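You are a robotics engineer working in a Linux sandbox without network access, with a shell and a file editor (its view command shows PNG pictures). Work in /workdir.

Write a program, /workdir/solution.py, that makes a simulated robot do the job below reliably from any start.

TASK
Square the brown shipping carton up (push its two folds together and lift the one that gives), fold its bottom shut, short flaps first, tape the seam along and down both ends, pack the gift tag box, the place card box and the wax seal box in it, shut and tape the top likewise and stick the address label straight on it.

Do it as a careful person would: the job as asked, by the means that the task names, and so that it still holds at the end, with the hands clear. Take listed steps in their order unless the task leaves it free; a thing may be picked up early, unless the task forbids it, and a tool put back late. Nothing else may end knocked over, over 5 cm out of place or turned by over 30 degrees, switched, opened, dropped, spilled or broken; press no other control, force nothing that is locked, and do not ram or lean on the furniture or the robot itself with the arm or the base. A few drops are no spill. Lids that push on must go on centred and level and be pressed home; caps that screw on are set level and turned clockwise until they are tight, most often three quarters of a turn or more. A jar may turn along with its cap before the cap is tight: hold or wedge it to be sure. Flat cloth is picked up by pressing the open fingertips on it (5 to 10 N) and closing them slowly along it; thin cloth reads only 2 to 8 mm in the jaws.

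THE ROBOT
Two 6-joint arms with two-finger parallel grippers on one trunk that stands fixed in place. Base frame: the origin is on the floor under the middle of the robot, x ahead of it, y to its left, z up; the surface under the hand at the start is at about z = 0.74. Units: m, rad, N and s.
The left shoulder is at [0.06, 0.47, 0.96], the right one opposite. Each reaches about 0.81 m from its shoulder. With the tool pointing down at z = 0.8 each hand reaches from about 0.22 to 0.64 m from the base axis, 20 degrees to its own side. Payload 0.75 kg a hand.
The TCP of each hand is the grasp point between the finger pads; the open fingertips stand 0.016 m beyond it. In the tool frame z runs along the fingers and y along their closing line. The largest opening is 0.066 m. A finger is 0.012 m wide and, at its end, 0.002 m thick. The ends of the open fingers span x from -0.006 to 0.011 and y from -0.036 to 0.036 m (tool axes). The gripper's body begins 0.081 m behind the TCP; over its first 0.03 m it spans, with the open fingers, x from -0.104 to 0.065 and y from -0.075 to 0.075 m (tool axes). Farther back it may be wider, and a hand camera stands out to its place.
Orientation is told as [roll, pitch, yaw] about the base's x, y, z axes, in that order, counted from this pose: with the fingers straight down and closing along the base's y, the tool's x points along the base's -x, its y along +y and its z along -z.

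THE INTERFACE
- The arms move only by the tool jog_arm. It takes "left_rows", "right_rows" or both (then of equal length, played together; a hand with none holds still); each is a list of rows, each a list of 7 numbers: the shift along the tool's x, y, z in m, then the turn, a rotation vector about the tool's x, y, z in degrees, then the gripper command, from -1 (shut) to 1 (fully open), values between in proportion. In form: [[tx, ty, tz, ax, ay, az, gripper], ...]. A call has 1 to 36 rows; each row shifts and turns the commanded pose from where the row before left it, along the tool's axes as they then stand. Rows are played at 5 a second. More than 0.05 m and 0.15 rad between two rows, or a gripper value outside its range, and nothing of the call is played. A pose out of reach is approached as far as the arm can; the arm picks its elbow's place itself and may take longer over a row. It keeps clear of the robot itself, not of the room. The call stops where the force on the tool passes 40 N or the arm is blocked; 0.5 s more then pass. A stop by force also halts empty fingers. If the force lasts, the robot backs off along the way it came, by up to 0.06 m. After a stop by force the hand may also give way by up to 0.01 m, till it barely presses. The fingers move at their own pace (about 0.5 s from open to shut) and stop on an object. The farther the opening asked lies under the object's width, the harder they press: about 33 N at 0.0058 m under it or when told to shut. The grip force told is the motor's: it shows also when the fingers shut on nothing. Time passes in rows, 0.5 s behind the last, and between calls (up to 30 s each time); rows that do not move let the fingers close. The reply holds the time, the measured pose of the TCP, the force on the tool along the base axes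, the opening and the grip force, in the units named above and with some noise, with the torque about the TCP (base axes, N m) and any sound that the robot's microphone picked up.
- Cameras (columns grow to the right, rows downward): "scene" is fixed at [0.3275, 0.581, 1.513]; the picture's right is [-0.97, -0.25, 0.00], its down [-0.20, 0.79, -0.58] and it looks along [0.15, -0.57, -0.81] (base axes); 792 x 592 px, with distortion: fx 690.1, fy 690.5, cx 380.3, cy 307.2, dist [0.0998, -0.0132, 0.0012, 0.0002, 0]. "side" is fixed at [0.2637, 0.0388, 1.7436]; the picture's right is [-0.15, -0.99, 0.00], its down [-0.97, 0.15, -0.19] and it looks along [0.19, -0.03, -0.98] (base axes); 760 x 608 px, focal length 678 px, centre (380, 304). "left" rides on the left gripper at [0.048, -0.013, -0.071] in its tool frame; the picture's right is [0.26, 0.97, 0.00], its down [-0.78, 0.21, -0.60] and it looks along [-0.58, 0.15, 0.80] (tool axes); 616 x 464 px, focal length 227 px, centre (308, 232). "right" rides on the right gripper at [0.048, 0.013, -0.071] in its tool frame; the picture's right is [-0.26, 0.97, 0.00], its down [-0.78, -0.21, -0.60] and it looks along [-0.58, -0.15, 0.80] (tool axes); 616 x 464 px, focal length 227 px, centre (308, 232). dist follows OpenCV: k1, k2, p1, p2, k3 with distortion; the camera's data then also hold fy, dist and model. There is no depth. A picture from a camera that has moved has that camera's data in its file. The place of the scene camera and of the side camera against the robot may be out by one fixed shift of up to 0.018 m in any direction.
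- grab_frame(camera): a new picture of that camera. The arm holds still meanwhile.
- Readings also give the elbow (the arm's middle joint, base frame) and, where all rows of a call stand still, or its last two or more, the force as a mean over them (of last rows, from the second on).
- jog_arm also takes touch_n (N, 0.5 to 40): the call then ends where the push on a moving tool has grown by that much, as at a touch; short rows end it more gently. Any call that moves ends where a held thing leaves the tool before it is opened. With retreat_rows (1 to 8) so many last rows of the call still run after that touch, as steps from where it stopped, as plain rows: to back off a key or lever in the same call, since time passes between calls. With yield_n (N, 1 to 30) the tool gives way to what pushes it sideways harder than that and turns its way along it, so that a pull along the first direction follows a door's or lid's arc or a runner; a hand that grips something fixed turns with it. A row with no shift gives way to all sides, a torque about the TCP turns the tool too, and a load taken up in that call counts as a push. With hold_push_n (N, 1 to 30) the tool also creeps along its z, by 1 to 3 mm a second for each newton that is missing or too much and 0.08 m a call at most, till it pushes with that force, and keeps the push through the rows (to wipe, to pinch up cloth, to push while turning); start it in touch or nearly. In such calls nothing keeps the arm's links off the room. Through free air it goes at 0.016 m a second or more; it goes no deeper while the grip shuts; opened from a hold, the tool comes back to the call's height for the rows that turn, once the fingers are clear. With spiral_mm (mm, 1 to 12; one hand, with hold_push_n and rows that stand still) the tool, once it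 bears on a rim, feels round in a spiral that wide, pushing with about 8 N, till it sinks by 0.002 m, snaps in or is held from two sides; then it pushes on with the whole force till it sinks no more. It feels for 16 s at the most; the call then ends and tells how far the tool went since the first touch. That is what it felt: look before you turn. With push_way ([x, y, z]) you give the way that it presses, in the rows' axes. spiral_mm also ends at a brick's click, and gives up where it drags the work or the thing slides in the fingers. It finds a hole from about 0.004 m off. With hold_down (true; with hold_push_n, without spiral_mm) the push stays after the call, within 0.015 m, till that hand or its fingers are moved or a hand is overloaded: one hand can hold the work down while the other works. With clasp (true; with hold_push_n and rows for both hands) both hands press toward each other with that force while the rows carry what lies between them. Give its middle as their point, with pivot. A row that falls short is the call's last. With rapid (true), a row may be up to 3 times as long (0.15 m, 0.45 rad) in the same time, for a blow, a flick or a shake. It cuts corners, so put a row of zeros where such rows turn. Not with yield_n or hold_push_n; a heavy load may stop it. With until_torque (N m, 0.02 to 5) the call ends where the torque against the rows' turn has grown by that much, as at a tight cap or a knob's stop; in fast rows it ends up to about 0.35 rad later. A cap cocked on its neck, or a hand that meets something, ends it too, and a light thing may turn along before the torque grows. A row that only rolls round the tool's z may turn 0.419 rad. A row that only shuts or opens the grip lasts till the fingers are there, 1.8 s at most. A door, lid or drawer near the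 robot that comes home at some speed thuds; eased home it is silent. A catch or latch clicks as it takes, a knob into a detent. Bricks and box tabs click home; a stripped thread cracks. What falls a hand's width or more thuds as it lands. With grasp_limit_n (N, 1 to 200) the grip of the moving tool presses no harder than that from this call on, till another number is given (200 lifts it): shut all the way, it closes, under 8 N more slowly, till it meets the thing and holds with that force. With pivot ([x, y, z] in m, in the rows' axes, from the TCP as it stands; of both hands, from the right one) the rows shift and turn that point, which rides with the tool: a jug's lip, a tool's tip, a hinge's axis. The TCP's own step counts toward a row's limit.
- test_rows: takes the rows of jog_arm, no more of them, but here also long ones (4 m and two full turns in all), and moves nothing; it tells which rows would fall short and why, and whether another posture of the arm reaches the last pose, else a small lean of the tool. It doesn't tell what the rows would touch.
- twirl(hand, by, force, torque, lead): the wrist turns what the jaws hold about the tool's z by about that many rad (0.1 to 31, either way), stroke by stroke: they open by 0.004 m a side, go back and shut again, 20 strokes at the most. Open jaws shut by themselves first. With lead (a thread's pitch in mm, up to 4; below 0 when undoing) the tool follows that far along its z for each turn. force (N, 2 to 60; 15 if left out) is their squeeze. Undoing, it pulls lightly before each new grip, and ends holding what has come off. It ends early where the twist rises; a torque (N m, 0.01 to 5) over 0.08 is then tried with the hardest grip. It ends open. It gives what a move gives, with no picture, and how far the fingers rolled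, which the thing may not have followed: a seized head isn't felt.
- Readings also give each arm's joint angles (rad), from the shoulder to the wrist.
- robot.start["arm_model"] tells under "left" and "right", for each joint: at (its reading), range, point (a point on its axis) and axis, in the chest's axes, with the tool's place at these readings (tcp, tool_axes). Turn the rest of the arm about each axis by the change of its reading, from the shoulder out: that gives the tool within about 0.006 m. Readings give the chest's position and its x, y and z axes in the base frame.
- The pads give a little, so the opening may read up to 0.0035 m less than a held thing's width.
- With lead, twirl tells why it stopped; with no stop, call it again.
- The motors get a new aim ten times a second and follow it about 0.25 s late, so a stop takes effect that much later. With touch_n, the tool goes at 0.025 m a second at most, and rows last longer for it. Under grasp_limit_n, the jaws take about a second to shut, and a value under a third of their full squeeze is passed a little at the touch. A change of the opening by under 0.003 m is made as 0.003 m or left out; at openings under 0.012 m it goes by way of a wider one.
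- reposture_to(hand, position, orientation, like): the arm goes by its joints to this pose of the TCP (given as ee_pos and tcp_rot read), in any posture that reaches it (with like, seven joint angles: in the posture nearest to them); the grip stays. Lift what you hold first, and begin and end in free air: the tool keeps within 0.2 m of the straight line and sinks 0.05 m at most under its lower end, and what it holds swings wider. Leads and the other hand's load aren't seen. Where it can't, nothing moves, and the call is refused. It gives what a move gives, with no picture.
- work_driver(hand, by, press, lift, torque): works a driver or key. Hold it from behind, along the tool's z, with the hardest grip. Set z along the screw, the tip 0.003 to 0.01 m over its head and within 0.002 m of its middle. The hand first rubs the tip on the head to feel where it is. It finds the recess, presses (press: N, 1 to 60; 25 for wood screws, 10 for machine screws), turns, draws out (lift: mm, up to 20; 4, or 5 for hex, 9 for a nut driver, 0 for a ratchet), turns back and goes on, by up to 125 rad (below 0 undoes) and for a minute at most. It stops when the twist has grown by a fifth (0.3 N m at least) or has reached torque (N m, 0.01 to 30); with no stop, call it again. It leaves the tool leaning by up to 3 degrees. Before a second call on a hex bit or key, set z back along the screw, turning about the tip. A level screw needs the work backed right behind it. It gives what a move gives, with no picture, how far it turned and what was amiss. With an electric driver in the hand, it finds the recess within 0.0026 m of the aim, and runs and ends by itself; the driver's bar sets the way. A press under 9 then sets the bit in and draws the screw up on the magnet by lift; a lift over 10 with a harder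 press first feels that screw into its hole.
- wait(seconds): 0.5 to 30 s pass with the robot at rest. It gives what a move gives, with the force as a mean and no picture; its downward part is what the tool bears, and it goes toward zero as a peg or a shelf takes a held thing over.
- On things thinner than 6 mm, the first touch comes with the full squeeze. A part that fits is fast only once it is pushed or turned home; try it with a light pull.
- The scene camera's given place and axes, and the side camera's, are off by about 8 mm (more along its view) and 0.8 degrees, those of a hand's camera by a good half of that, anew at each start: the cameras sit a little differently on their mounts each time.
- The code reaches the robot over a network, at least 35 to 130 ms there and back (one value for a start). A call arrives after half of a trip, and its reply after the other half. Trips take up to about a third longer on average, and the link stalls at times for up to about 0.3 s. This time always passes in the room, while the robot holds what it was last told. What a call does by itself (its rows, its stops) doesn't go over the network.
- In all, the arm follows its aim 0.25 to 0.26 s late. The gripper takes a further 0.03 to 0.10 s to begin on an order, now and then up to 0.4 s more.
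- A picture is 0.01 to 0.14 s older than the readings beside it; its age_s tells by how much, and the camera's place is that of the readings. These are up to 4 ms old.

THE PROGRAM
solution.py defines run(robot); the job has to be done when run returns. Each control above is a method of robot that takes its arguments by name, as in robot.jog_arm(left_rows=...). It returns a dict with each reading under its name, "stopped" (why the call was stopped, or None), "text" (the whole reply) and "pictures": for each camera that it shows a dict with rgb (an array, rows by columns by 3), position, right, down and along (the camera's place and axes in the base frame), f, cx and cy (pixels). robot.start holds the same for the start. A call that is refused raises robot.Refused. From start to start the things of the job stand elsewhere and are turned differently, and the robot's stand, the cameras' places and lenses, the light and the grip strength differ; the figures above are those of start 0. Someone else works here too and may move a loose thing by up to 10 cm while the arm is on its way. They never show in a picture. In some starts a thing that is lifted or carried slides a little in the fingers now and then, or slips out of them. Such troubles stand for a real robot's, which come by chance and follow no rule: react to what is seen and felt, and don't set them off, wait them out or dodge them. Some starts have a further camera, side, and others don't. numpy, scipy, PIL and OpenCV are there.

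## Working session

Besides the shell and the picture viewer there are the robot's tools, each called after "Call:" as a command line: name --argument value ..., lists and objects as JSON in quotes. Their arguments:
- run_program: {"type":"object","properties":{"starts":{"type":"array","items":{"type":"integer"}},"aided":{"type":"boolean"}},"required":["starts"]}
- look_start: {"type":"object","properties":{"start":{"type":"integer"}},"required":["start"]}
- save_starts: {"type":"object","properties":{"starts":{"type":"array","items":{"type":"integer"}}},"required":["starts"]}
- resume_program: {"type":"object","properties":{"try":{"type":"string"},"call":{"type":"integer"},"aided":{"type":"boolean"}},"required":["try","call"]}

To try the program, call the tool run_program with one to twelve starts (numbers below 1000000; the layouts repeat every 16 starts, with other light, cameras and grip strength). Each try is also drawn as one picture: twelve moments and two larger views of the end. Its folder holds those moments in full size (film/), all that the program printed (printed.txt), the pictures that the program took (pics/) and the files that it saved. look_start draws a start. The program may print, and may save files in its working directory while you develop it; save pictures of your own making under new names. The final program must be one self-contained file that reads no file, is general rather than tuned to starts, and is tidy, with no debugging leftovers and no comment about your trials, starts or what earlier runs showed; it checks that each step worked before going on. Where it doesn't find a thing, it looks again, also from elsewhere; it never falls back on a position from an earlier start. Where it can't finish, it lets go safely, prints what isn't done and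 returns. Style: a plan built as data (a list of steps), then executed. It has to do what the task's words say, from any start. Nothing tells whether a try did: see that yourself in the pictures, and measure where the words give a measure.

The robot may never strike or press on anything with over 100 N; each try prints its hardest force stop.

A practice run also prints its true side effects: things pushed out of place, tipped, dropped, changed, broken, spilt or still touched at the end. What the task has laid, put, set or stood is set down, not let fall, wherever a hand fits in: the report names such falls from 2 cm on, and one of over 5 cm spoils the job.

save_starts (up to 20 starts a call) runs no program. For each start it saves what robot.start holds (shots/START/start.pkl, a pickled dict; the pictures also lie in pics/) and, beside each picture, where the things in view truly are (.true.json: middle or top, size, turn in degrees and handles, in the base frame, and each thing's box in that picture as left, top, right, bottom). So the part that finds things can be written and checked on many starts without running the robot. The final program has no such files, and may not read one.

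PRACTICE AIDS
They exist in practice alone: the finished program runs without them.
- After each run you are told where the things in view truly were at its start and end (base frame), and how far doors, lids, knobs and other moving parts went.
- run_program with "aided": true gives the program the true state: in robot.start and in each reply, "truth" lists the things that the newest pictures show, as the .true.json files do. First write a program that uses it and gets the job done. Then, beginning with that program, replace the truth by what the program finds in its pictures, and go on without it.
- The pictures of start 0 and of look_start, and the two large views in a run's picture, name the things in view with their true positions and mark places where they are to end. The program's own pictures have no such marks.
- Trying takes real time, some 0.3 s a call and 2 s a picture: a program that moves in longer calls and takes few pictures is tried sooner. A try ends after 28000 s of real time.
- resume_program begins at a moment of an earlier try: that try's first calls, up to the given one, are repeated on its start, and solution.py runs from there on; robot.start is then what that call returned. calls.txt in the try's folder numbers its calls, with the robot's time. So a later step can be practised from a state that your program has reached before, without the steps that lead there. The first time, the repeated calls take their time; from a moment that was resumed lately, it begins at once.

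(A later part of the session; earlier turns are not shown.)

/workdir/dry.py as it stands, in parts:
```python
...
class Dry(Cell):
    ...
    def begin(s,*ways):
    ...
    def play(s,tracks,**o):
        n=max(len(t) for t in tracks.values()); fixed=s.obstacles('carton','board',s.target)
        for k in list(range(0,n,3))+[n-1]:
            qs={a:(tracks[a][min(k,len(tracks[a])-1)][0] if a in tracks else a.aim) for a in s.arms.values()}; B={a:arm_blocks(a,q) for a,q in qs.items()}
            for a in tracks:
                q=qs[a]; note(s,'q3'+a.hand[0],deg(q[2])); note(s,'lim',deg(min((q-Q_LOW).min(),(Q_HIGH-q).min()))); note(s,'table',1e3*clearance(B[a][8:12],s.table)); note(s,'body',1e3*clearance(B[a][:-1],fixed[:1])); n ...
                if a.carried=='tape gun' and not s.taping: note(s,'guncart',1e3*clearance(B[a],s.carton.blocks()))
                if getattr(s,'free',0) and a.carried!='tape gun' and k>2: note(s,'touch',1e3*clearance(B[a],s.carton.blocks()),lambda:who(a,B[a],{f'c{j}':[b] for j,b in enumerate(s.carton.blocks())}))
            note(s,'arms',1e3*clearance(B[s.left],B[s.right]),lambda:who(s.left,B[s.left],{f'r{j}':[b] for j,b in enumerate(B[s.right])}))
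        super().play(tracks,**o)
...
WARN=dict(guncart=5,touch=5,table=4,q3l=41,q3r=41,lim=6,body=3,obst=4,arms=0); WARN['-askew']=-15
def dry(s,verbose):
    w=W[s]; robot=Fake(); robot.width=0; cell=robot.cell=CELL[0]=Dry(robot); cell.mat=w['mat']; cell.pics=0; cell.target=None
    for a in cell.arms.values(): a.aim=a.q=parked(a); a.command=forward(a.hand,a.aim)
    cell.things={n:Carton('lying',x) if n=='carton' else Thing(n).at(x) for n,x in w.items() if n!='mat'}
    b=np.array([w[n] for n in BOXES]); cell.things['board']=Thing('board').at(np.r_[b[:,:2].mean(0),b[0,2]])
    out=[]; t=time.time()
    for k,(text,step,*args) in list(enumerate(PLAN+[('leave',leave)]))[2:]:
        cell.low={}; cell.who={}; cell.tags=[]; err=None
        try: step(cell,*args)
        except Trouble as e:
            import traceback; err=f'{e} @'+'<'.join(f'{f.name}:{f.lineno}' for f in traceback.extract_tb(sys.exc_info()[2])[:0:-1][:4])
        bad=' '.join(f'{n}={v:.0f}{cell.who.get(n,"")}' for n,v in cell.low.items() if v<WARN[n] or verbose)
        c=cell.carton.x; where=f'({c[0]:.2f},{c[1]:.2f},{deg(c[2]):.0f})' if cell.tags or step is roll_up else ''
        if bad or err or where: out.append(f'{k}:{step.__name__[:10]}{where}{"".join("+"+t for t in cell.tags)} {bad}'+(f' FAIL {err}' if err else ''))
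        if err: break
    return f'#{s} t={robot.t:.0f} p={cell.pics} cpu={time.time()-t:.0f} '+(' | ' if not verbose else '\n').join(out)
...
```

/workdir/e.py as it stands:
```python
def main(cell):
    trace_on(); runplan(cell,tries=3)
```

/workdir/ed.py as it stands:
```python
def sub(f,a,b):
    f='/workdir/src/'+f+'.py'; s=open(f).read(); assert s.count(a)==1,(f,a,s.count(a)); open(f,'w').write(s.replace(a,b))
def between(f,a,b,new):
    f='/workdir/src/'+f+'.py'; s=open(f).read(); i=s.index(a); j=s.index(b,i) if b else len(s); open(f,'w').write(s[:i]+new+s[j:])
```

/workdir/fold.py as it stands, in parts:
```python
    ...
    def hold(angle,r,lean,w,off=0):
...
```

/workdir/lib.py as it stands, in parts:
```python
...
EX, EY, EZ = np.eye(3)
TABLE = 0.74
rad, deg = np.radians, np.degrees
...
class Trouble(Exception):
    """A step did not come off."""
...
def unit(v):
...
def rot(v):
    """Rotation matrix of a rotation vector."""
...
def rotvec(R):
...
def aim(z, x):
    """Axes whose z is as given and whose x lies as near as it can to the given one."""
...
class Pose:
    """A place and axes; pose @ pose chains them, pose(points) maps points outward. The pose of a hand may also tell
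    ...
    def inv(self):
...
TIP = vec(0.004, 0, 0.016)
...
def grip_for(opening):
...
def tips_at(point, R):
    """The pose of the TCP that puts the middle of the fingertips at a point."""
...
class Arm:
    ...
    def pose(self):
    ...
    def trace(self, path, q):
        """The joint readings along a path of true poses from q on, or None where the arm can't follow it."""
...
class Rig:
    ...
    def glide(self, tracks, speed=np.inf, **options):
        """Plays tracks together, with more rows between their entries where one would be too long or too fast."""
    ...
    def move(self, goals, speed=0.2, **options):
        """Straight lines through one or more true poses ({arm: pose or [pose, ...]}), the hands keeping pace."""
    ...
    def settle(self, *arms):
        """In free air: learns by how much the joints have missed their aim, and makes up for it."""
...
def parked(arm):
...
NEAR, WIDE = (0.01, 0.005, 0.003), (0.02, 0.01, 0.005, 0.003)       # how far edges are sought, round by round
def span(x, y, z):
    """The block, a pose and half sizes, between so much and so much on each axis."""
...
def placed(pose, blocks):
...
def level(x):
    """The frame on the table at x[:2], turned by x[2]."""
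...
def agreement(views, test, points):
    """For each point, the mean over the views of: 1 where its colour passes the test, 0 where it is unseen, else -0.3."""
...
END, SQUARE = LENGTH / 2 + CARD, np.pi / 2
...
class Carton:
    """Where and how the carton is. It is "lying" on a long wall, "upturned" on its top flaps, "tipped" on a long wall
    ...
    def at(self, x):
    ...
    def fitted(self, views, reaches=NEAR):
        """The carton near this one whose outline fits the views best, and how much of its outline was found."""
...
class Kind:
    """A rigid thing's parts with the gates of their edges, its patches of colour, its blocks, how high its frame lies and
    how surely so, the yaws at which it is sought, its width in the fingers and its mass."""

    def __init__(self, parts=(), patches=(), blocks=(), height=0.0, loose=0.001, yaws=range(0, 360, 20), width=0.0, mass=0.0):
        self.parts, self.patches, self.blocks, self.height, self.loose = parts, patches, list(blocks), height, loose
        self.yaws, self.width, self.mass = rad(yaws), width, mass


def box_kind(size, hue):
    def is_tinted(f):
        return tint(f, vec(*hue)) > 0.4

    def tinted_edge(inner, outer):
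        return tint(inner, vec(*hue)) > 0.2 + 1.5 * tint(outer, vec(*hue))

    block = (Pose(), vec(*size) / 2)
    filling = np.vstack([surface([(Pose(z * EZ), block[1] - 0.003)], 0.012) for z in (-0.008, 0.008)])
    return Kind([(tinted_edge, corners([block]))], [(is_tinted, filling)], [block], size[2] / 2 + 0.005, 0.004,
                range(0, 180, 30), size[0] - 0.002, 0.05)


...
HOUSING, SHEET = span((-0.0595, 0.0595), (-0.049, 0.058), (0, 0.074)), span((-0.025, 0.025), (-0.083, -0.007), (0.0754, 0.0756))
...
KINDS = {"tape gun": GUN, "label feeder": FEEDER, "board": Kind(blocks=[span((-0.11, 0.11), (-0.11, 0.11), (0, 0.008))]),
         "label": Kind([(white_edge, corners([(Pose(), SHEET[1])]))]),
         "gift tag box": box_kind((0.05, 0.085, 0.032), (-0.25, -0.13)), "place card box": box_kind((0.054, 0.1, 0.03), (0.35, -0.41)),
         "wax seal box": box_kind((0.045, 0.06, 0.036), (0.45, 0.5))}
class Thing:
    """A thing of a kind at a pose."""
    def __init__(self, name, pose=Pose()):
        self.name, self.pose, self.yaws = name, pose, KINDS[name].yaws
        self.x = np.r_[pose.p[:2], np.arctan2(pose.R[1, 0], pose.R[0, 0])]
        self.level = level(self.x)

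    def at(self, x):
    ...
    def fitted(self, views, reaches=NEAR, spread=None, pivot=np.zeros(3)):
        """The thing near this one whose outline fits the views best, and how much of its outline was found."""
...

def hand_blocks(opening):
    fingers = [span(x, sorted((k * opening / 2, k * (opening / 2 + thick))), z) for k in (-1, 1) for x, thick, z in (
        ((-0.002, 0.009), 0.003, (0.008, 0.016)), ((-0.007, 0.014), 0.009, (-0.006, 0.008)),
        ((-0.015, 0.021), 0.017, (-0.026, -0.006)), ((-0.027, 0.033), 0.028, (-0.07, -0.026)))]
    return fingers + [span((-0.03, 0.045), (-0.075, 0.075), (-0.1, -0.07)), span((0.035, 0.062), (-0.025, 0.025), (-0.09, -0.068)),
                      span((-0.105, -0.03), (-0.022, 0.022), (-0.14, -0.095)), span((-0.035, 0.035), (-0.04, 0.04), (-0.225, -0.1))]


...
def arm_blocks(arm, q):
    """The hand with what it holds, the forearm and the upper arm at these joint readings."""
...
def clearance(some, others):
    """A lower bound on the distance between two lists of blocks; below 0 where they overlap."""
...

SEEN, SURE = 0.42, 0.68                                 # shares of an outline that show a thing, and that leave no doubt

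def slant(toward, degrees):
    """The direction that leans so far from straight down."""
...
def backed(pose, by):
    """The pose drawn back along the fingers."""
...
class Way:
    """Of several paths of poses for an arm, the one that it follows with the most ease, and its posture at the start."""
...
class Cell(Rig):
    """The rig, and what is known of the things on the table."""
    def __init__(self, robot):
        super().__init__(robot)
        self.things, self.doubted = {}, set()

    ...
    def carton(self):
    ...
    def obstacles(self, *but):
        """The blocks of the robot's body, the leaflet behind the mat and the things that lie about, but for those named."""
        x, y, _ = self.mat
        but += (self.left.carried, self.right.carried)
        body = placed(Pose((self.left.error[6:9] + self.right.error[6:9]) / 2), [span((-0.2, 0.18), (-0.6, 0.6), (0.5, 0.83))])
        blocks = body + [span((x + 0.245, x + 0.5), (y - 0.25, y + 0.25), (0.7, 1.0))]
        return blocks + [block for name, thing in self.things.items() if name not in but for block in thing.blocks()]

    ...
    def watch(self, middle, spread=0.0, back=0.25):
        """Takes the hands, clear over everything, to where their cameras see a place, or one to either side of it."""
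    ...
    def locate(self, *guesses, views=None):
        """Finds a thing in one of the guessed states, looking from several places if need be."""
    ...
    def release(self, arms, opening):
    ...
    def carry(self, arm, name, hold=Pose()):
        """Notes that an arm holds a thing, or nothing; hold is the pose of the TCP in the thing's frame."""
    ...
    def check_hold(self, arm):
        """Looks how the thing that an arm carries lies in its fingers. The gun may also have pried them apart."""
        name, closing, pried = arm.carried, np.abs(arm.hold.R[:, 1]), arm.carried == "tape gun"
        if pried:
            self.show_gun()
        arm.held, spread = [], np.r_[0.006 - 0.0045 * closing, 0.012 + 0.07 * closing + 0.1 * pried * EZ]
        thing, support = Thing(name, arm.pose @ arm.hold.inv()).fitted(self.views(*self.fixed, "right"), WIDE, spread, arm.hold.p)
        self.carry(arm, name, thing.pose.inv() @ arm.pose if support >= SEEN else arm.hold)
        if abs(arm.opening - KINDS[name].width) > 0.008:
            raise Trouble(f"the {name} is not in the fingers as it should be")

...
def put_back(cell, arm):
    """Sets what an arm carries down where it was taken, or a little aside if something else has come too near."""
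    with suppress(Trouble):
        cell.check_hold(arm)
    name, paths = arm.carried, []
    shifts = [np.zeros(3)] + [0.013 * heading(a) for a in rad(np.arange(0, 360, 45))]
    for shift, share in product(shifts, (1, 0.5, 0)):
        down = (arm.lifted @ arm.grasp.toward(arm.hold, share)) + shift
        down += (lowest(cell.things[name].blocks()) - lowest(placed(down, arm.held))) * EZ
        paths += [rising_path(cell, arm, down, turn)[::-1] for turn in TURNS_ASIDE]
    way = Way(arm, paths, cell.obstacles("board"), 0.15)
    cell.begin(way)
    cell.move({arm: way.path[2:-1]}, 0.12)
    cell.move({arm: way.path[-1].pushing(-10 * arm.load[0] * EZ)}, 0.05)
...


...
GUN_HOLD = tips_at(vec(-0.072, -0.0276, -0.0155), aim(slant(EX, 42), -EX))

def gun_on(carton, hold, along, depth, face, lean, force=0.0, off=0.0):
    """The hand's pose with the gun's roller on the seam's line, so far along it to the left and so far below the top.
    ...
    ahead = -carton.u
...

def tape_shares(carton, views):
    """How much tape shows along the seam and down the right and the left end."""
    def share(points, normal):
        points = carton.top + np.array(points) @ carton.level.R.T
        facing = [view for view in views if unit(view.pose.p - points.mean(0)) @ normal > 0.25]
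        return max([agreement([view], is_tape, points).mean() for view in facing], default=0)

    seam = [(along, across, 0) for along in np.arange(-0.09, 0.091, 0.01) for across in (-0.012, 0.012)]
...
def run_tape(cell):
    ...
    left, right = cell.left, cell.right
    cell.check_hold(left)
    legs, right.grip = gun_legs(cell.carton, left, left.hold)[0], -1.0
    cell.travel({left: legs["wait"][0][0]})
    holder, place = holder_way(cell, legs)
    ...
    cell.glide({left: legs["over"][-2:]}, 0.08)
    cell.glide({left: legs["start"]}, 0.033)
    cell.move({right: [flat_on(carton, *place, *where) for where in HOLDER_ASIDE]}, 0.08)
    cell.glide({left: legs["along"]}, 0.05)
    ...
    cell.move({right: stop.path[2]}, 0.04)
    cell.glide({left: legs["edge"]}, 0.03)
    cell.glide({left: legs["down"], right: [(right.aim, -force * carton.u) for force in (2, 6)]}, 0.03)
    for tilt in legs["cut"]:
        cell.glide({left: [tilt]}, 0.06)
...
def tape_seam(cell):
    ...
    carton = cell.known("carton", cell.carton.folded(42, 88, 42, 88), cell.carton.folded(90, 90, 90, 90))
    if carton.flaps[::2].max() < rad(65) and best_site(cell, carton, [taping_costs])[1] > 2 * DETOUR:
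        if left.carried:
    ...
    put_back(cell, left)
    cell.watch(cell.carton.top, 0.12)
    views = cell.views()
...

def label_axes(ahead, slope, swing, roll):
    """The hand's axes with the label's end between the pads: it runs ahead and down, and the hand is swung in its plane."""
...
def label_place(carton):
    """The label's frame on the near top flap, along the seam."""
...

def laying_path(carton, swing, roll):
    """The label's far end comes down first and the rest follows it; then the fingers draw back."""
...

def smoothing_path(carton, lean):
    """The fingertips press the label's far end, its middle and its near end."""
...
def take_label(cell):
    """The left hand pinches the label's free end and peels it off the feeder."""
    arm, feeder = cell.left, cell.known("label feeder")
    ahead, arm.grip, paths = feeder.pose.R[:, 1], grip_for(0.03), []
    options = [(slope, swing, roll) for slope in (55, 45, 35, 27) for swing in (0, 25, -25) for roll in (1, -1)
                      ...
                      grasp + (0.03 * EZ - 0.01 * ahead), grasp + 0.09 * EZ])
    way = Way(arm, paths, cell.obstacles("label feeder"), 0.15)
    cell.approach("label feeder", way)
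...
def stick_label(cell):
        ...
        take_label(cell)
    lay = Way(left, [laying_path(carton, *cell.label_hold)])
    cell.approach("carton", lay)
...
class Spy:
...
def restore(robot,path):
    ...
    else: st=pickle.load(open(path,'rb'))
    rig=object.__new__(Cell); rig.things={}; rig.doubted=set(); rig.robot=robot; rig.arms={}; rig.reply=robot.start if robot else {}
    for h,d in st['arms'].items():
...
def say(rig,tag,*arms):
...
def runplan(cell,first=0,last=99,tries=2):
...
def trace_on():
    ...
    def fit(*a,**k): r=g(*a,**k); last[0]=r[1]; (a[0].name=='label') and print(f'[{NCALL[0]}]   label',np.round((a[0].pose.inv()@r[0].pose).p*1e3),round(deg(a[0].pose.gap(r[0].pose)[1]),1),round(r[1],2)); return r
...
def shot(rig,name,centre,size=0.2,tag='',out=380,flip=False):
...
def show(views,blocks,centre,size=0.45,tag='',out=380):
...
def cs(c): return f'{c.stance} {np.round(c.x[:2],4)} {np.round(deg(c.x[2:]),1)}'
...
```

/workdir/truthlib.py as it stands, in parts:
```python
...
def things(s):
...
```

```bash
cd /workdir && cat > ed1.py <<'E'
from ed import *
sub('f_cell','''        body = placed(Pose((self.left.error[6:9] + self.right.error[6:9]) / 2), [span((-0.2, 0.18), (-0.6, 0.6), (0.5, 0.83))])
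        blocks = body + [''','''        blocks = placed(Pose((self.left.error[6:9] + self.right.error[6:9]) / 2), BODY) + [''')
sub('e_shapes','''def hand_blocks(opening):''','''BODY = [span((-0.2, 0.18), (-0.6, 0.6), (0.5, 0.83))] + [span((-0.1, 0.165), (y - 0.06, y + 0.06), (0.8, 0.89)) for y in (-0.47, 0.47)]


def hand_blocks(opening):''')
E
python3 ed1.py && ./mk e.py && sed -i 's/fixed\[:1\]/fixed[:3]/; s/fixed\[1:\]/fixed[3:]/; s/fixed\[1:2\]/fixed[3:4]/' dry.py && cat > lo.py <<'E'
from lib import *
W=pickle.load(open('worlds16.pkl','rb')); START=pickle.load(open('/workdir/shots/15/start.pkl','rb'))
class R: start=START
cell=Cell(R); arm=cell.left; arm.aim=parked(arm); arm.grip=grip_for(0.03)
for s,w in W.items():
    cell.mat=w['mat']; cell.things={n:Thing(n).at(x) for n,x in w.items() if n not in('mat','carton')}
    f=cell.things['label feeder']; ahead=f.pose.R[:,1]; out=[]
    for slope in (55,45,35,27):
      for swing in (0,25,-25,45,-45,60,-60):
        for roll in (1,-1):
            grasp = tips_at(f.pose((0, -0.072, 0.0765)), label_axes(ahead, slope,swing,roll))
            path=[grasp + (0.06 * EZ - 0.03 * ahead), grasp + -0.028 * ahead, grasp, grasp + 0.006 * EZ, grasp + (0.03 * EZ - 0.01 * ahead), grasp + 0.09 * EZ]
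            w0=Way(arm,[path],(),0.3)
            if w0.path is None: continue
            T=arm.trace(path,w0.q); c=min(clearance(arm_blocks(arm,q),cell.obstacles('label feeder')) for q in T)
            if w0.ease>0.08 and c>0.004: out.append(f'{slope}/{swing}/{roll}:{c*1e3:.0f}')
    print(s,np.round(grasp(TIP)[:2],3),round(deg(np.arctan2(ahead[1],ahead[0]))),len(out),' '.join(out[:9]))
E
OMP_NUM_THREADS=1 python3 lo.py
```

```text
0 [0.351 0.381] 0 48 55/-45/1:13 55/-45/-1:9 55/60/1:23 55/60/-1:8 55/-60/1:28 55/-60/-1:23 45/0/1:17 45/0/-1:17 45/25/1:17
1 [0.415 0.466] 14 56 55/0/1:26 55/0/-1:27 55/25/1:14 55/25/-1:14 55/-25/1:54 55/-25/-1:53 55/45/1:31 55/45/-1:24 55/-45/1:50
2 [0.408 0.322] 11 50 55/0/1:55 55/0/-1:55 55/25/1:11 55/25/-1:11 55/-25/1:51 55/-25/-1:50 55/45/1:10 55/45/-1:10 55/-45/1:47
3 [0.307 0.327] 10 14 35/0/1:14 35/0/-1:14 35/-25/1:6 35/-25/-1:6 35/-45/1:6 35/-45/-1:6 35/-60/-1:8 27/0/1:29 27/0/-1:29
4 [0.285 0.431] -5 0 
5 [0.286 0.321] 17 9 35/0/1:9 35/0/-1:10 27/0/1:16 27/0/-1:16 27/-25/1:12 27/-25/-1:12 27/-45/1:10 27/-45/-1:10 27/-60/-1:10
6 [0.27  0.289] -28 8 27/0/1:4 27/0/-1:4 27/25/1:9 27/25/-1:9 27/45/1:6 27/45/-1:6 27/60/1:14 27/60/-1:14
7 [0.283 0.34 ] 9 6 35/0/1:5 35/0/-1:8 27/0/1:14 27/0/-1:15 27/-25/1:6 27/-25/-1:9
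8 [0.262 0.247] -21 4 27/0/1:4 27/0/-1:4 27/25/1:7 27/25/-1:6
9 [0.303 0.269] -10 14 35/0/1:14 35/0/-1:14 35/60/1:5 35/60/-1:5 27/0/1:29 27/0/-1:29 27/25/1:16 27/25/-1:16 27/-25/1:6
10 [0.293 0.293] -4 7 35/0/1:14 35/0/-1:14 27/0/1:25 27/0/-1:25 27/25/-1:6 27/-25/1:6 27/-25/-1:9
11 [0.404 0.245] 30 46 55/0/1:50 55/0/-1:50 55/25/1:40 55/25/-1:45 55/-25/1:46 55/-25/-1:46 55/45/1:24 55/45/-1:26 55/-45/1:43
12 [0.265 0.398] -18 0 
13 [0.348 0.261] 24 35 55/-25/1:21 55/-25/-1:16 55/-45/1:45 55/-45/-1:41 55/-60/1:43 55/-60/-1:42 45/0/1:14 45/0/-1:12 45/-25/1:30
14 [0.345 0.285] -17 41 55/45/1:24 55/45/-1:19 55/60/1:48 55/60/-1:30 45/0/1:9 45/0/-1:10 45/25/1:19 45/25/-1:21 45/45/1:31
15 [0.362 0.271] -13 56 55/0/1:11 55/0/-1:13 55/25/1:12 55/25/-1:12 55/-25/1:14 55/-25/-1:13 55/45/1:28 55/45/-1:22 55/-45/1:15
```

```bash
cd /workdir && cat > lo2.py <<'E'
from lib import *
W=pickle.load(open('worlds16.pkl','rb')); START=pickle.load(open('/workdir/shots/15/start.pkl','rb'))
class R: start=START
cell=Cell(R); arm=cell.left; arm.aim=parked(arm); arm.grip=grip_for(0.03)
for s in (4,12):
    w=W[s]
    cell.mat=w['mat']; cell.things={n:Thing(n).at(x) for n,x in w.items() if n not in('mat','carton')}
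    print(s,{n:np.round([*t.x[:2],deg(t.x[2])],2) for n,t in cell.things.items() if 'box' not in n})
    f=cell.things['label feeder']; ahead=f.pose.R[:,1]
    for slope in (55,45,35,27,20,12):
      out=[]
      for swing in (-80,-65,-50,-35,-20,0,20,35,50,65,80):
        best=None
        for roll in (1,-1):
            grasp = tips_at(f.pose((0, -0.072, 0.0765)), label_axes(ahead, slope,swing,roll))
            path=[grasp + (0.06 * EZ - 0.03 * ahead), grasp + -0.028 * ahead, grasp, grasp + 0.006 * EZ, grasp + (0.03 * EZ - 0.01 * ahead), grasp + 0.09 * EZ]
            w0=Way(arm,[path],(),0.3)
            if w0.path is None: continue
            T=arm.trace(path,w0.q); O=dict(b=cell.obstacles()[:3],g=cell.things['tape gun'].blocks(),t=cell.table,f=f.blocks()[:1])
            c={k:min(clearance(arm_blocks(arm,q)[(8 if k=='f' else 0):],o) for q in T) for k,o in O.items()}; k=min(c,key=c.get)
            v=(min(c[k]*20,w0.ease),f'{w0.ease:.2f}{k}{c[k]*1e3:.0f}{"+" if roll>0 else "-"}')
            best=max(best,v) if best else v
        out.append(f'{best[1] if best else "":>10}')
      print(slope,' '.join(out))
E
OMP_NUM_THREADS=1 python3 lo2.py; ls runs/082_start*/ -d; grep -h "TROUBLE\|STOP" runs/08[12]_start{36,52,44,28}/out.txt 2>/dev/null | cut -c1-200
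```

```text
4 {'tape gun': array([  0.54,   0.42, -86.32]), 'label feeder': array([  0.36,   0.43, -94.72])}
55  0.28b-18+  0.28b-38+  0.29b-46-  0.28b-46-  0.08b-37+                        0.15b-45+  0.28b-39+  0.28b-26-   0.28b-1-
45  0.28b-22+  0.28b-36+  0.28b-36+  0.29b-31-  0.10b-36+                        0.16b-38-  0.28b-26-  0.28b-24-   0.28b-4-
35  0.18b-24+  0.29b-26-  0.28b-27+  0.29b-17-  0.16b-35+             0.07b-37-  0.21b-31-  0.28b-21-  0.29b-15+   0.20b-6-
27  0.29b-20-  0.29b-20-  0.29b-20-  0.28b-11+  0.23b-28+  0.11b-28-  0.16b-26-  0.27b-23-  0.28b-14-   0.27b-7-   0.13b-5-
20  0.06b-15+  0.24b-15+  0.29b-12-  0.28b-10+  0.29b-16-  0.22b-16-  0.24b-13-  0.28b-11-   0.28b-7-   0.29b-1+   0.13b-1-
12  0.05b-11+  0.22b-11+   0.29b-0-   0.29b-2-   0.29b-2+   0.29b-2-    0.28b0-    0.28b2-    0.28b5-    0.28b4-    0.12b5-
12 {'tape gun': array([  0.52,   0.38, -86.77]), 'label feeder': array([   0.33,    0.38, -108.  ])}
55  0.28b-58+  0.29b-70-  0.29b-58-  0.22b-46-  0.05b-42-                        0.16b-48-  0.28b-40-  0.29b-22+   0.29b-1+
45  0.28b-61+  0.29b-63-  0.29b-46-  0.25b-31-  0.07b-42-                        0.18b-42-  0.28b-27-  0.28b-18-   0.28b-0-
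35  0.29b-60-  0.29b-52-  0.29b-33-  0.29b-17-  0.10b-34+             0.08b-48-  0.22b-35-  0.28b-19-  0.29b-14+   0.21b-2-
27  0.09b-57+  0.29b-43-  0.29b-25-  0.28b-10+  0.17b-32+  0.08b-31-  0.15b-37-  0.28b-27-  0.28b-13-   0.29b-5+   0.11b-2-
20  0.29b-54-  0.29b-34-  0.28b-17+   0.28b-7+  0.24b-21+  0.19b-18-  0.23b-25-  0.28b-18-   0.28b-6-    0.29b1+    0.11b2-
12  0.29b-47-  0.29b-24-   0.28b-7+   0.29b-3-   0.29b-8+   0.29b-5-   0.28b-9-   0.28b-7-    0.28b1-    0.29b8+    0.10b8-
runs/082_start33/
runs/082_start38/
runs/082_start40/
runs/082_start41/
runs/082_start44/
runs/082_start46/
runs/082_start47/
runs/082_start52/
[351] TROUBLE the wax seal box is not where it was @approach:1158<take:1658<pack:1729
[524] TROUBLE a move was cut short: out of reach @play:534<glide:546<move:560<begin:1145
[537] TROUBLE a move was cut short: out of reach @play:534<glide:546<move:560<begin:1145
[550] TROUBLE a move was cut short: out of reach @play:534<glide:546<move:560<begin:1145
[226] TROUBLE the tape does not run along the seam and down both ends @tape_seam:2041
[576] TROUBLE a move was cut short: out of reach @play:534<glide:546<move:560<begin:1145
[589] TROUBLE a move was cut short: out of reach @play:534<glide:546<move:560<begin:1145
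[602] TROUBLE a move was cut short: out of reach @play:534<glide:546<move:560<begin:1145
[476] TROUBLE the tape does not run along the seam and down both ends @tape_seam:1981
[553] TROUBLE the tape does not run along the seam and down both ends @tape_seam:1981
[630] TROUBLE the tape does not run along the seam and down both ends @tape_seam:1981
```

```bash
cd /workdir && sed -i 's/path=\[grasp + (0.06 \* EZ - 0.03 \* ahead), grasp + -0.028 \* ahead, grasp,/path=[backed(grasp,0.025)+0.05*EZ, backed(grasp,0.025), grasp,/; s/grip_for(0.03)/grip_for(0.05)/' lo.py lo2.py && OMP_NUM_THREADS=1 python3 lo2.py; OMP_NUM_THREADS=1 python3 lo.py | cut -c1-150
```

```text
4 {'tape gun': array([  0.54,   0.42, -86.32]), 'label feeder': array([  0.36,   0.43, -94.72])}
55   0.28b-3+  0.28b-21+  0.29b-31-  0.29b-30-  0.09b-32+                        0.16b-29-  0.28b-22-   0.29b-8+    0.29t4+
45   0.28b-2+  0.29b-17-  0.28b-17+  0.28b-16+  0.15b-28+             0.04b-33-  0.20b-23-   0.28b-8-   0.28b-2-    0.28t5-
35   0.18b-0+   0.29b-5-   0.28b-5+  0.28b-10+  0.26b-21-  0.11b-21-  0.15b-18-  0.27b-14-   0.28b-3-    0.27b9-   0.20t13-
27    0.06b3+    0.29b3-    0.29b4-    0.28b1+   0.29b-3-   0.11b-3-   0.24b-0-    0.28b2-    0.28b8-   0.28b15-   0.13t20-
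20    0.06b9+    0.29b9-   0.29b11-   0.28b11+   0.29b11-   0.25b11+   0.28b13-   0.29b15+   0.29b17+   0.29b20+   0.13b26-
12   0.05b12+   0.29b14-   0.29b18-   0.29b21-   0.29b22-   0.29b25+   0.29b27+   0.29b28+   0.29b28+   0.29t21+   0.13f29-
12 {'tape gun': array([  0.52,   0.38, -86.77]), 'label feeder': array([   0.33,    0.38, -108.  ])}
55  0.28b-43+  0.29b-58-  0.28b-52+  0.25b-46-  0.06b-37-                        0.18b-30-  0.28b-20-   0.29b-4+    0.29t4+
45  0.28b-45+  0.28b-50+  0.29b-44-  0.28b-31-  0.09b-30+             0.06b-42-  0.21b-25-   0.28b-9-    0.28b8-    0.28t5-
35  0.29b-44-  0.29b-43-  0.29b-33-  0.29b-15-  0.17b-25+  0.07b-29-  0.15b-27-  0.28b-15-   0.28b-2-   0.27b10-   0.21t13-
27  0.09b-39+  0.29b-33-  0.29b-22-   0.28b-6+  0.25b-20+  0.08b-20-  0.23b-12-   0.28b-2-    0.28b5-   0.29b14+   0.11t20-
20  0.29b-36-  0.29b-28-  0.29b-12-    0.28b2+   0.29b-7-   0.26b-7-   0.28b-0-    0.28b9-   0.28b13-   0.29b18+   0.11t27-
12  0.29b-33-  0.29b-24-   0.29b-0-    0.28b7+    0.29b7+    0.29b7-   0.28b11-   0.29b17+   0.29b25+   0.29t21+   0.10f29-
0 [0.351 0.381] 0 56 55/0/1:6 55/0/-1:6 55/25/1:6 55/25/-1:6 55/-25/1:12 55/-25/-1:12 55/45/1:6 55/45/-1:6 55/-45/1:27
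1 [0.415 0.466] 14 56 55/0/1:42 55/0/-1:43 55/25/1:30 55/25/-1:30 55/-25/1:54 55/-25/-1:53 55/45/1:49 55/45/-1:46 55/-45/1:50
2 [0.408 0.322] 11 51 55/0/1:55 55/0/-1:55 55/25/1:25 55/25/-1:26 55/-25/1:51 55/-25/-1:50 55/45/1:24 55/45/-1:24 55/-45/1:47
3 [0.307 0.327] 10 28 55/-60/1:18 55/-60/-1:15 45/-25/1:7 45/-25/-1:6 45/-45/1:14 45/-45/-1:12 45/-60/1:23 45/-60/-1:20 35/0/1:17
4 [0.285 0.431] -5 5 35/60/-1:6 27/45/-1:5 27/-45/1:4 27/60/1:9 27/60/-1:11
5 [0.286 0.321] 17 21 55/-60/1:13 55/-60/-1:9 45/-45/1:5 45/-60/1:19 45/-60/-1:15 35/0/1:12 35/0/-1:14 35/-25/1:15 35/-25/-1:15
6 [0.27  0.289] -28 23 55/60/1:12 55/60/-1:6 45/45/-1:6 45/60/1:20 45/60/-1:22 35/0/1:9 35/0/-1:9 35/25/1:13 35/25/-1:13
7 [0.283 0.34 ] 9 15 35/0/1:14 35/0/-1:14 35/-25/1:8 35/-25/-1:8 35/-45/1:9 35/-45/-1:9 35/-60/1:11 35/-60/-1:10 27/0/1:29
8 [0.262 0.247] -21 13 45/60/-1:4 35/45/1:4 35/45/-1:4 35/60/1:7 35/60/-1:7 27/0/1:9 27/0/-1:8 27/25/1:15 27/25/-1:14
9 [0.303 0.269] -10 30 55/60/1:13 55/60/-1:10 45/25/-1:5 45/45/1:9 45/45/-1:11 45/60/1:17 45/60/-1:19 35/0/1:14 35/0/-1:14
10 [0.293 0.293] -4 22 35/0/1:14 35/0/-1:14 35/25/-1:12 35/-25/1:6 35/-25/-1:6 35/45/1:13 35/45/-1:13 35/60/1:13 35/60/-1:14
11 [0.404 0.245] 30 46 55/0/1:50 55/0/-1:50 55/25/1:53 55/25/-1:53 55/-25/1:46 55/-25/-1:46 55/45/1:34 55/45/-1:36 55/-45/1:42
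12 [0.265 0.398] -18 4 35/60/1:6 35/60/-1:6 27/60/1:10 27/60/-1:14
13 [0.348 0.261] 24 45 55/0/1:10 55/0/-1:9 55/25/1:7 55/25/-1:7 55/-25/1:34 55/-25/-1:29 55/45/-1:6 55/-45/1:45 55/-45/-1:44
14 [0.345 0.285] -17 55 55/0/1:6 55/0/-1:7 55/25/1:18 55/25/-1:20 55/-25/1:6 55/-25/-1:6 55/45/1:43 55/45/-1:38 55/-45/1:5
15 [0.362 0.271] -13 56 55/0/1:19 55/0/-1:20 55/25/1:28 55/25/-1:28 55/-25/1:21 55/-25/-1:21 55/45/1:45 55/45/-1:40 55/-45/1:25
```

```bash
cd /workdir && cat > lo3.py <<'E'
from lib import *
for st in (52,44):
    cell=restore(None,f'runs/082_start{st}/ck_16.pkl'); c=cell.carton; arm=cell.left; arm.grip=-1.0; print(cs(c))
    for slope in (55,45,35):
      out=[]
      for swing in (-55,-25,0,25,45,55,65):
        best=None
        for roll in (1,-1):
            a0=0.04-0.065*np.sin(rad(slope)); h=0.065*np.cos(rad(slope))
            steps=((a0,h+0.053),(a0,h+0.018),(a0,h+0.003),(-0.0244,0.009),(-0.045,0.009),(-0.06,0.012),(-0.08,0.04))
            path=[tips_at(label_place(c)((0, along, height)), label_axes(c.u, slope, swing, roll)) for along, height in steps]
            w0=Way(arm,[path],(),0.3)
            if w0.path is None: continue
            T=arm.trace(path,w0.q); O=dict(b=cell.obstacles()[:3],c=c.blocks(),o=cell.obstacles('carton')[3:])
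            cc={k:min(clearance(arm_blocks(arm,q),o) for q in T) for k,o in O.items()}
            out.append(f'{swing}/{roll}:{w0.ease:.2f} '+''.join(f'{k}{v*1e3:.0f}' for k,v in cc.items() if v<0.02))
      print(slope,' | '.join(out))
E
OMP_NUM_THREADS=1 python3 lo3.py
```

```text
upright [0.4357 0.0809] [-68.2  90.2  90.   90.   89.7  90. ]
55 -55/1:0.28 c-6 | -55/-1:0.29 b5c-7 | -25/1:0.29 c2 | -25/-1:0.29 c1 | 0/1:0.29 c5 | 0/-1:0.29 c5 | 25/1:0.29 c-1 | 25/-1:0.28 c-0 | 45/1:0.29 c-23 | 45/-1:0.28 c-28 | 55/1:0.29 c-38 | 55/-1:0.28 c-44 | 65/1:0.16 c-45 | 65/-1:0.09 c-45
45 -55/1:0.28 c-5 | -55/-1:0.29 b4c-6 | -25/1:0.27 c4 | -25/-1:0.29 c4 | 0/1:0.29 c6 | 0/-1:0.24 c6 | 25/1:0.29 c4 | 25/-1:0.28 c4 | 45/1:0.29 c-13 | 45/-1:0.28 c-18 | 55/1:0.29 c-28 | 55/-1:0.25 c-33 | 65/1:0.16 c-40 | 65/-1:0.05 c-41
35 -55/1:0.28 c-2 | -55/-1:0.29 b4c-4 | -25/1:0.28 c5 | -25/-1:0.29 c5 | 0/1:0.29 c7 | 0/-1:0.29 c7 | 25/1:0.29 c5 | 25/-1:0.28 c5 | 45/1:0.29 c-2 | 45/-1:0.28 c-6 | 55/1:0.29 c-16 | 55/-1:0.18 c-21 | 65/1:0.13 c-30 | 65/-1:0.11 c-35
upright [0.4316 0.1007] [-66.9  89.7  90.   90.   89.9  90. ]
55 -55/1:0.28 c-6 | -55/-1:0.29 b2c-7 | -25/1:0.29 c2 | -25/-1:0.29 c1 | 0/1:0.29 c5 | 0/-1:0.29 c5 | 25/1:0.29 c-1 | 25/-1:0.28 c-0 | 45/1:0.29 c-23 | 45/-1:0.28 c-28 | 55/1:0.29 c-37 | 55/-1:0.27 c-43 | 65/1:0.22 c-45 | 65/-1:0.07 c-45
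45 -55/1:0.28 c-5 | -55/-1:0.29 b2c-6 | -25/1:0.28 c4 | -25/-1:0.29 c4 | 0/1:0.29 c6 | 0/-1:0.27 c6 | 25/1:0.29 c4 | 25/-1:0.28 c4 | 45/1:0.29 c-12 | 45/-1:0.28 c-17 | 55/1:0.29 c-28 | 55/-1:0.24 c-33 | 65/1:0.22 c-40 | 65/-1:0.05 c-41
35 -55/1:0.28 c-2 | -55/-1:0.29 b4c-4 | -25/1:0.28 c5 | -25/-1:0.29 c5 | 0/1:0.29 c7 | 0/-1:0.27 c7 | 25/1:0.29 c5 | 25/-1:0.28 c5 | 45/1:0.29 c-1 | 45/-1:0.28 c-6 | 55/1:0.29 c-16 | 55/-1:0.18 c-21 | 65/1:0.22 c-30
```

```bash
cd /workdir && cp -r src bak/src_082 && cat > ed2.py <<'E'
from ed import *
# 7
sub('d_models','yaws=range(0, 360, 20)','yaws=range(-180, 180, 20)')
sub('d_models','range(0, 180, 30), size[0]','range(-90, 90, 30), size[0]')
sub('d_models','''        self.name, self.pose, self.yaws = name, pose, KINDS[name].yaws
        self.x = np.r_[pose.p[:2], np.arctan2(pose.R[1, 0], pose.R[0, 0])]
        self.level = level(self.x)''','''        self.name, self.pose = name, pose
        self.x = np.r_[pose.p[:2], np.arctan2(pose.R[1, 0], pose.R[0, 0])]
        self.level, self.yaws = level(self.x), self.x[2] + KINDS[name].yaws''')
sub('d_models','the yaws at which it is sought','the turns at which it is sought')
# 1
between('f_cell','        thing, support = Thing(name, arm.pose @ arm.hold.inv()).fitted(','        if abs(arm.opening - KINDS[name].width) > 0.008:','''        views, thing, support = self.views(*self.fixed, "right"), Thing(name, arm.pose @ arm.hold.inv()), FAINT
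        for turn in (0, 0.25, -0.25):
            guess = Thing(name, arm.pose @ Pose(R=rot(turn * EY)) @ arm.hold.inv())
            thing, support = max((thing, support), guess.fitted(views, WIDE, spread, arm.hold.p), key=lambda fit: fit[1])
            if support >= SEEN:
                break
        self.carry(arm, name, thing.pose.inv() @ arm.pose)
''')
sub('f_cell','SEEN, SURE = 0.42, 0.68                                 # shares of an outline that show a thing, and that leave no doubt',
 'FAINT, SEEN, SURE = 0.25, 0.42, 0.68                    # shares of an outline that hint at a thing, show it, and leave no doubt')
sub('f_cell','self.things, self.doubted = {}, set()','self.things, self.doubted, self.taped = {}, set(), set()')
sub('l_tape','''def gun_on(carton,''','''def straightened(hold):
    """The hold on the gun with its handle flat between the pads."""
    return Pose(hold.p * (1, 0, 1) + GUN_HOLD.p * EY, rot(rotvec(hold.R @ GUN_HOLD.R.T) * EY) @ GUN_HOLD.R)


def gun_on(carton,''')
sub('l_tape','''    cell.check_hold(left)
    legs, right.grip''','''    cell.check_hold(left)
    cell.carry(left, "tape gun", straightened(left.hold))
    legs, right.grip''')
# 2
sub('l_tape','''    cell.glide({left: legs["edge"]}, 0.03)
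''','''    cell.glide({left: legs["edge"]}, 0.03)
    cell.settle(left)
''')
# 3
sub('l_tape','''        facing = [view for view in views if unit(view.pose.p - points.mean(0)) @ normal > 0.25]
        return max([agreement([view], is_tape, points).mean() for view in facing], default=0)
''','''        facing = [view for view in views if unit(view.pose.p - points.mean(0)) @ normal > 0.25]
        return np.max([np.zeros(len(points))] + [agreement([view], is_tape, points) for view in facing], 0).mean()
''')
sub('l_tape','''def tape_shares(carton, views):''','''def peering_way(cell, arm):
    """To where an open hand's camera sees the end of the carton on its side, and the top."""
    inward, arm.grip = arm.side * cell.carton.u, 1.0
    end = cell.carton.top - END * inward
    axes = [aim(slant(rot(rad(turn) * EZ) @ inward, lean), EZ) for lean in (50, 38) for turn in (0, 25, -25)]
    return Way(arm, [[backed(tips_at(end, R), 0.14)] * 2 for R in axes], cell.obstacles())


def tape_shares(carton, views):''')
# 4
sub('l_tape','''    cell.glide({left: legs["start"]}, 0.033)
''','''    cell.taped.add(carton.stance)
    cell.glide({left: legs["start"]}, 0.033)
''')
sub('l_tape','''    if carton.flaps[::2].max() < rad(65) and best_site''','''    if carton.stance not in cell.taped and best_site''')
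between('l_tape','''    cell.watch(cell.carton.top, 0.12)''',None,'''    cell.begin(*(peering_way(cell, arm) for arm in cell.arms.values()))
    views = cell.views()
    seam, *ends = tape_shares(cell.locate(cell.carton, views=views), views)
    if seam < 0.85 or min(ends) < 0.7:
        raise Trouble("the tape does not run along the seam and down both ends")


''')
# 5
between('m_label','def laying_path','def smoothing_path','''def laying_path(carton, slope, swing, roll):
    """The label's far end comes down first and the rest follows it; then the fingers draw back."""
    first, touch = 0.04 - 0.065 * np.sin(rad(slope)), 0.065 * np.cos(rad(slope))
    steps = [(first, touch + over) for over in (0.053, 0.018, 0.003)] + [(-0.0244, 0.009), (-0.045, 0.009), (-0.06, 0.012), (-0.08, 0.04)]
    return [tips_at(label_place(carton)((0, along, height)), label_axes(carton.u, slope, swing, roll)) for along, height in steps]


def laying_way(cell, swing, roll):
    """The hand lies as flat as the carton's top lets it."""
    paths = [laying_path(cell.carton, slope, swing, roll) for slope in SLOPES]
    return Way(cell.left, paths, cell.obstacles("carton") + placed(Pose(-0.008 * EZ), cell.carton.blocks()), 0.2)


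''')
sub('m_label','''def label_axes(''','''SLOPES = (55, 45, 35, 27)


def label_axes(''')
between('m_label','''    ahead, arm.grip, paths = feeder.pose.R[:, 1]''','''    way = Way(arm, paths, cell.obstacles("label feeder"), 0.15)''','''    ahead, arm.grip, paths = feeder.pose.R[:, 1], -1.0, []
    holds = [hold for hold in product((0, 25, -25, 45, -45), (1, -1)) if laying_way(cell, *hold).ease > 0.05]
    arm.grip, options = grip_for(0.05), [(slope, *hold) for slope in (*SLOPES, 22) for hold in holds]
    for option in options:
        grasp = tips_at(feeder.pose((0, -0.072, 0.0765)), label_axes(ahead, *option))
        paths.append([backed(grasp, 0.025) + 0.05 * EZ, backed(grasp, 0.025), grasp, grasp + 0.006 * EZ,
                      grasp + (0.03 * EZ - 0.005 * ahead), grasp + 0.09 * EZ])
''')
sub('m_label','lay = Way(left, [laying_path(carton, *cell.label_hold)])','lay = laying_way(cell, *cell.label_hold)')
# 6
sub('j_pack','''    way = Way(arm, paths, cell.obstacles("board"), 0.15)
    cell.begin(way)''','''    way = Way(arm, paths, cell.obstacles("board"), 0.2)
    cell.begin(way)''')
sub('z_dev','rig.doubted=set();','rig.doubted=set(); rig.taped=set();')
E
python3 ed2.py && ./mk e.py && sed -i 's/^def dry(s,verbose):/_tl=lib.take_label\ndef tl(c):\n    _tl(c); c.tags.append(f"L{c.label_hold}lay{lib.laying_way(c,*c.label_hold).choice}")\nlib.take_label=tl\n_pw=lib.peering_way\ndef pw(c,a):\n    w=_pw(c,a); c.tags.append(f"P{w.choice}:{w.ease:.2f}"); return w\nlib.peering_way=pw\ndef dry(s,verbose):/' dry.py && time OMP_NUM_THREADS=1 python3 dry.py 1 4 12 6 8 0 | tr '|' '\n' | grep "^#\|tape_seam\|stick\|FAIL"
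```

```text
#1 t=713 p=192 cpu=17 2:lift_fold(0.51,0.14,-90)+slide  
 7:tape_seam(0.47,0.07,-75)+d0.57a30k1.2 H(0.035, 10)q3=54r16+P0:0.28+P0:0.28  
 15:tape_seam(0.47,0.04,-75)+d0.59a28k1.3 H(0.015, 0)q3=65r16+P0:0.28+P0:0.28  
 16:stick_labe(0.47,0.04,-75)+L(0, 1)lay0 
#4 t=639 p=176 cpu=17 2:lift_fold(0.51,0.11,-95)+slide  
 7:tape_seam(0.39,0.05,-75)+d0.53a24k0.7 H(0.035, 10)q3=73r12+P0:0.28+P0:0.28  
 15:tape_seam(0.42,0.05,-70)+d0.55a21k0.6 H(0.035, 10)q3=76r16+P0:0.28+P0:0.28  
 16:stick_labe(0.42,0.05,-70)+L(25, 1)lay1 
#12 t=643 p=176 cpu=17 2:lift_fold(0.49,0.07,-85)+slide  
 7:tape_seam(0.39,0.05,-75)+d0.53a23k0.7 H(0.035, 10)q3=73r12+P0:0.28+P0:0.28  
 15:tape_seam(0.43,0.08,-65)+d0.54a18k0.6 H(0.035, 10)q3=69r17+P0:0.28+P0:0.27  
 16:stick_labe(0.43,0.08,-65)+L(45, 1)lay3 
#6 t=633 p=176 cpu=18 2:lift_fold(0.47,-0.05,-100)+slide  
 7:tape_seam(0.37,0.04,-75)+d0.53a21k0.7 H(0.035, 0)q3=70r25+P0:0.28+P0:0.28  
 15:tape_seam(0.43,0.01,-80)+d0.59a28k1.1 H(0.015, 0)q3=77r13+P0:0.29+P0:0.28 guncart=4[ move:1676] 
 16:stick_labe(0.43,0.01,-80)+L(25, 1)lay1 
#8 t=641 p=176 cpu=17 2:lift_fold(0.47,-0.06,-95)+slide  
 7:tape_seam(0.37,0.02,-80)+d0.54a25k0.8 H(0.035, 0)q3=70r18+P0:0.28+P0:0.28  
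 15:tape_seam(0.41,-0.02,-85)+d0.60a31k1.3 H(0.015, -10)q3=72r12+P0:0.29+P0:0.28  
 16:stick_labe(0.41,-0.02,-85)+L(25, 1)lay1 
#0 t=631 p=176 cpu=16 2:lift_fold(0.47,0.11,-95)+slide  
 7:tape_seam(0.40,0.05,-75)+d0.54a24k0.7 H(0.015, 0)q3=68r20+P0:0.28+P0:0.28  
 15:tape_seam(0.42,0.08,-65)+d0.53a18k0.6 H(0.035, 10)q3=70r17+P0:0.28+P0:0.28  
 16:stick_labe(0.42,0.08,-65)+L(-25, 1)lay0 
real	0m51.925s
user	1m39.077s
sys	0m2.954s
```

```bash
cd /workdir && cat > e84.py <<'E'
def main(cell):
    trace_on(); runplan(cell,0,1)
    flat=cell.carton; cell.things['carton']=Carton('upright',np.r_[0.42,0.05,rad(-72),SQUARE,[SQUARE]*4])
    ap=cell.approach
    def approach(name,*ways):
        print('choice',ways[0].choice,'ease',ways[0].ease)
        if name=='carton': cell.begin(*ways)
        else: ap(name,*ways); shot(cell,'left',cell.left.pose(TIP),0.14,'app')
    cell.approach=approach
    pl=cell.stay
    def stay(arms,rows=1,**o):
        pl(arms,rows,**o)
        if rows==3 and cell.left.grip==-1 and not cell.left.carried: shot(cell,'left',cell.left.pose(TIP),0.14,'shut'); say(cell,'shut',cell.left)
    cell.stay=stay
    take_label(cell); print('hold',cell.label_hold); shot(cell,'left',cell.left.pose(TIP),0.14,'up'); shot(cell,'scene',cell.left.pose(TIP),0.2,'up')
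    slope=SLOPES[laying_way(cell,*cell.label_hold).choice]; print('slope',slope)
    c=Carton('upright',np.r_[flat.level((0.05,0.0,0))[:2],rad(-80),SQUARE,[SQUARE]*4]); c.top=np.r_[c.top[:2],TABLE+0.016]; cell.things['carton']=flat
    left,right=cell.left,cell.right
    lay=Way(left,[laying_path(c,slope,*cell.label_hold)]); cell.begin(lay); cell.move({left:lay.path[2:4]},0.03); shot(cell,'scene',left.pose(TIP),0.2,'laid')
    right.grip = grip_for(0.02)
    press = Way(right, [smoothing_path(c, lean) for lean in (12, 22, 32, 42)])
    cell.begin(press)
    cell.move({right: press.path[2:9]}, 0.035)
    cell.release([left], 0.012)
    cell.move({left: lay.path[4:]}, 0.03); shot(cell,'scene',left.pose(TIP),0.2,'off')
    cell.move({right: press.path[9:]}, 0.04)
    cell.watch(c.top); views=cell.views(); label, support = Thing("label", label_place(c)).fitted(views, WIDE)
    show(views[:2],[(label_place(c),SHEET[1])],label_place(c).p,0.2)
E
./mk e84.py
```

```text
(no output)
```

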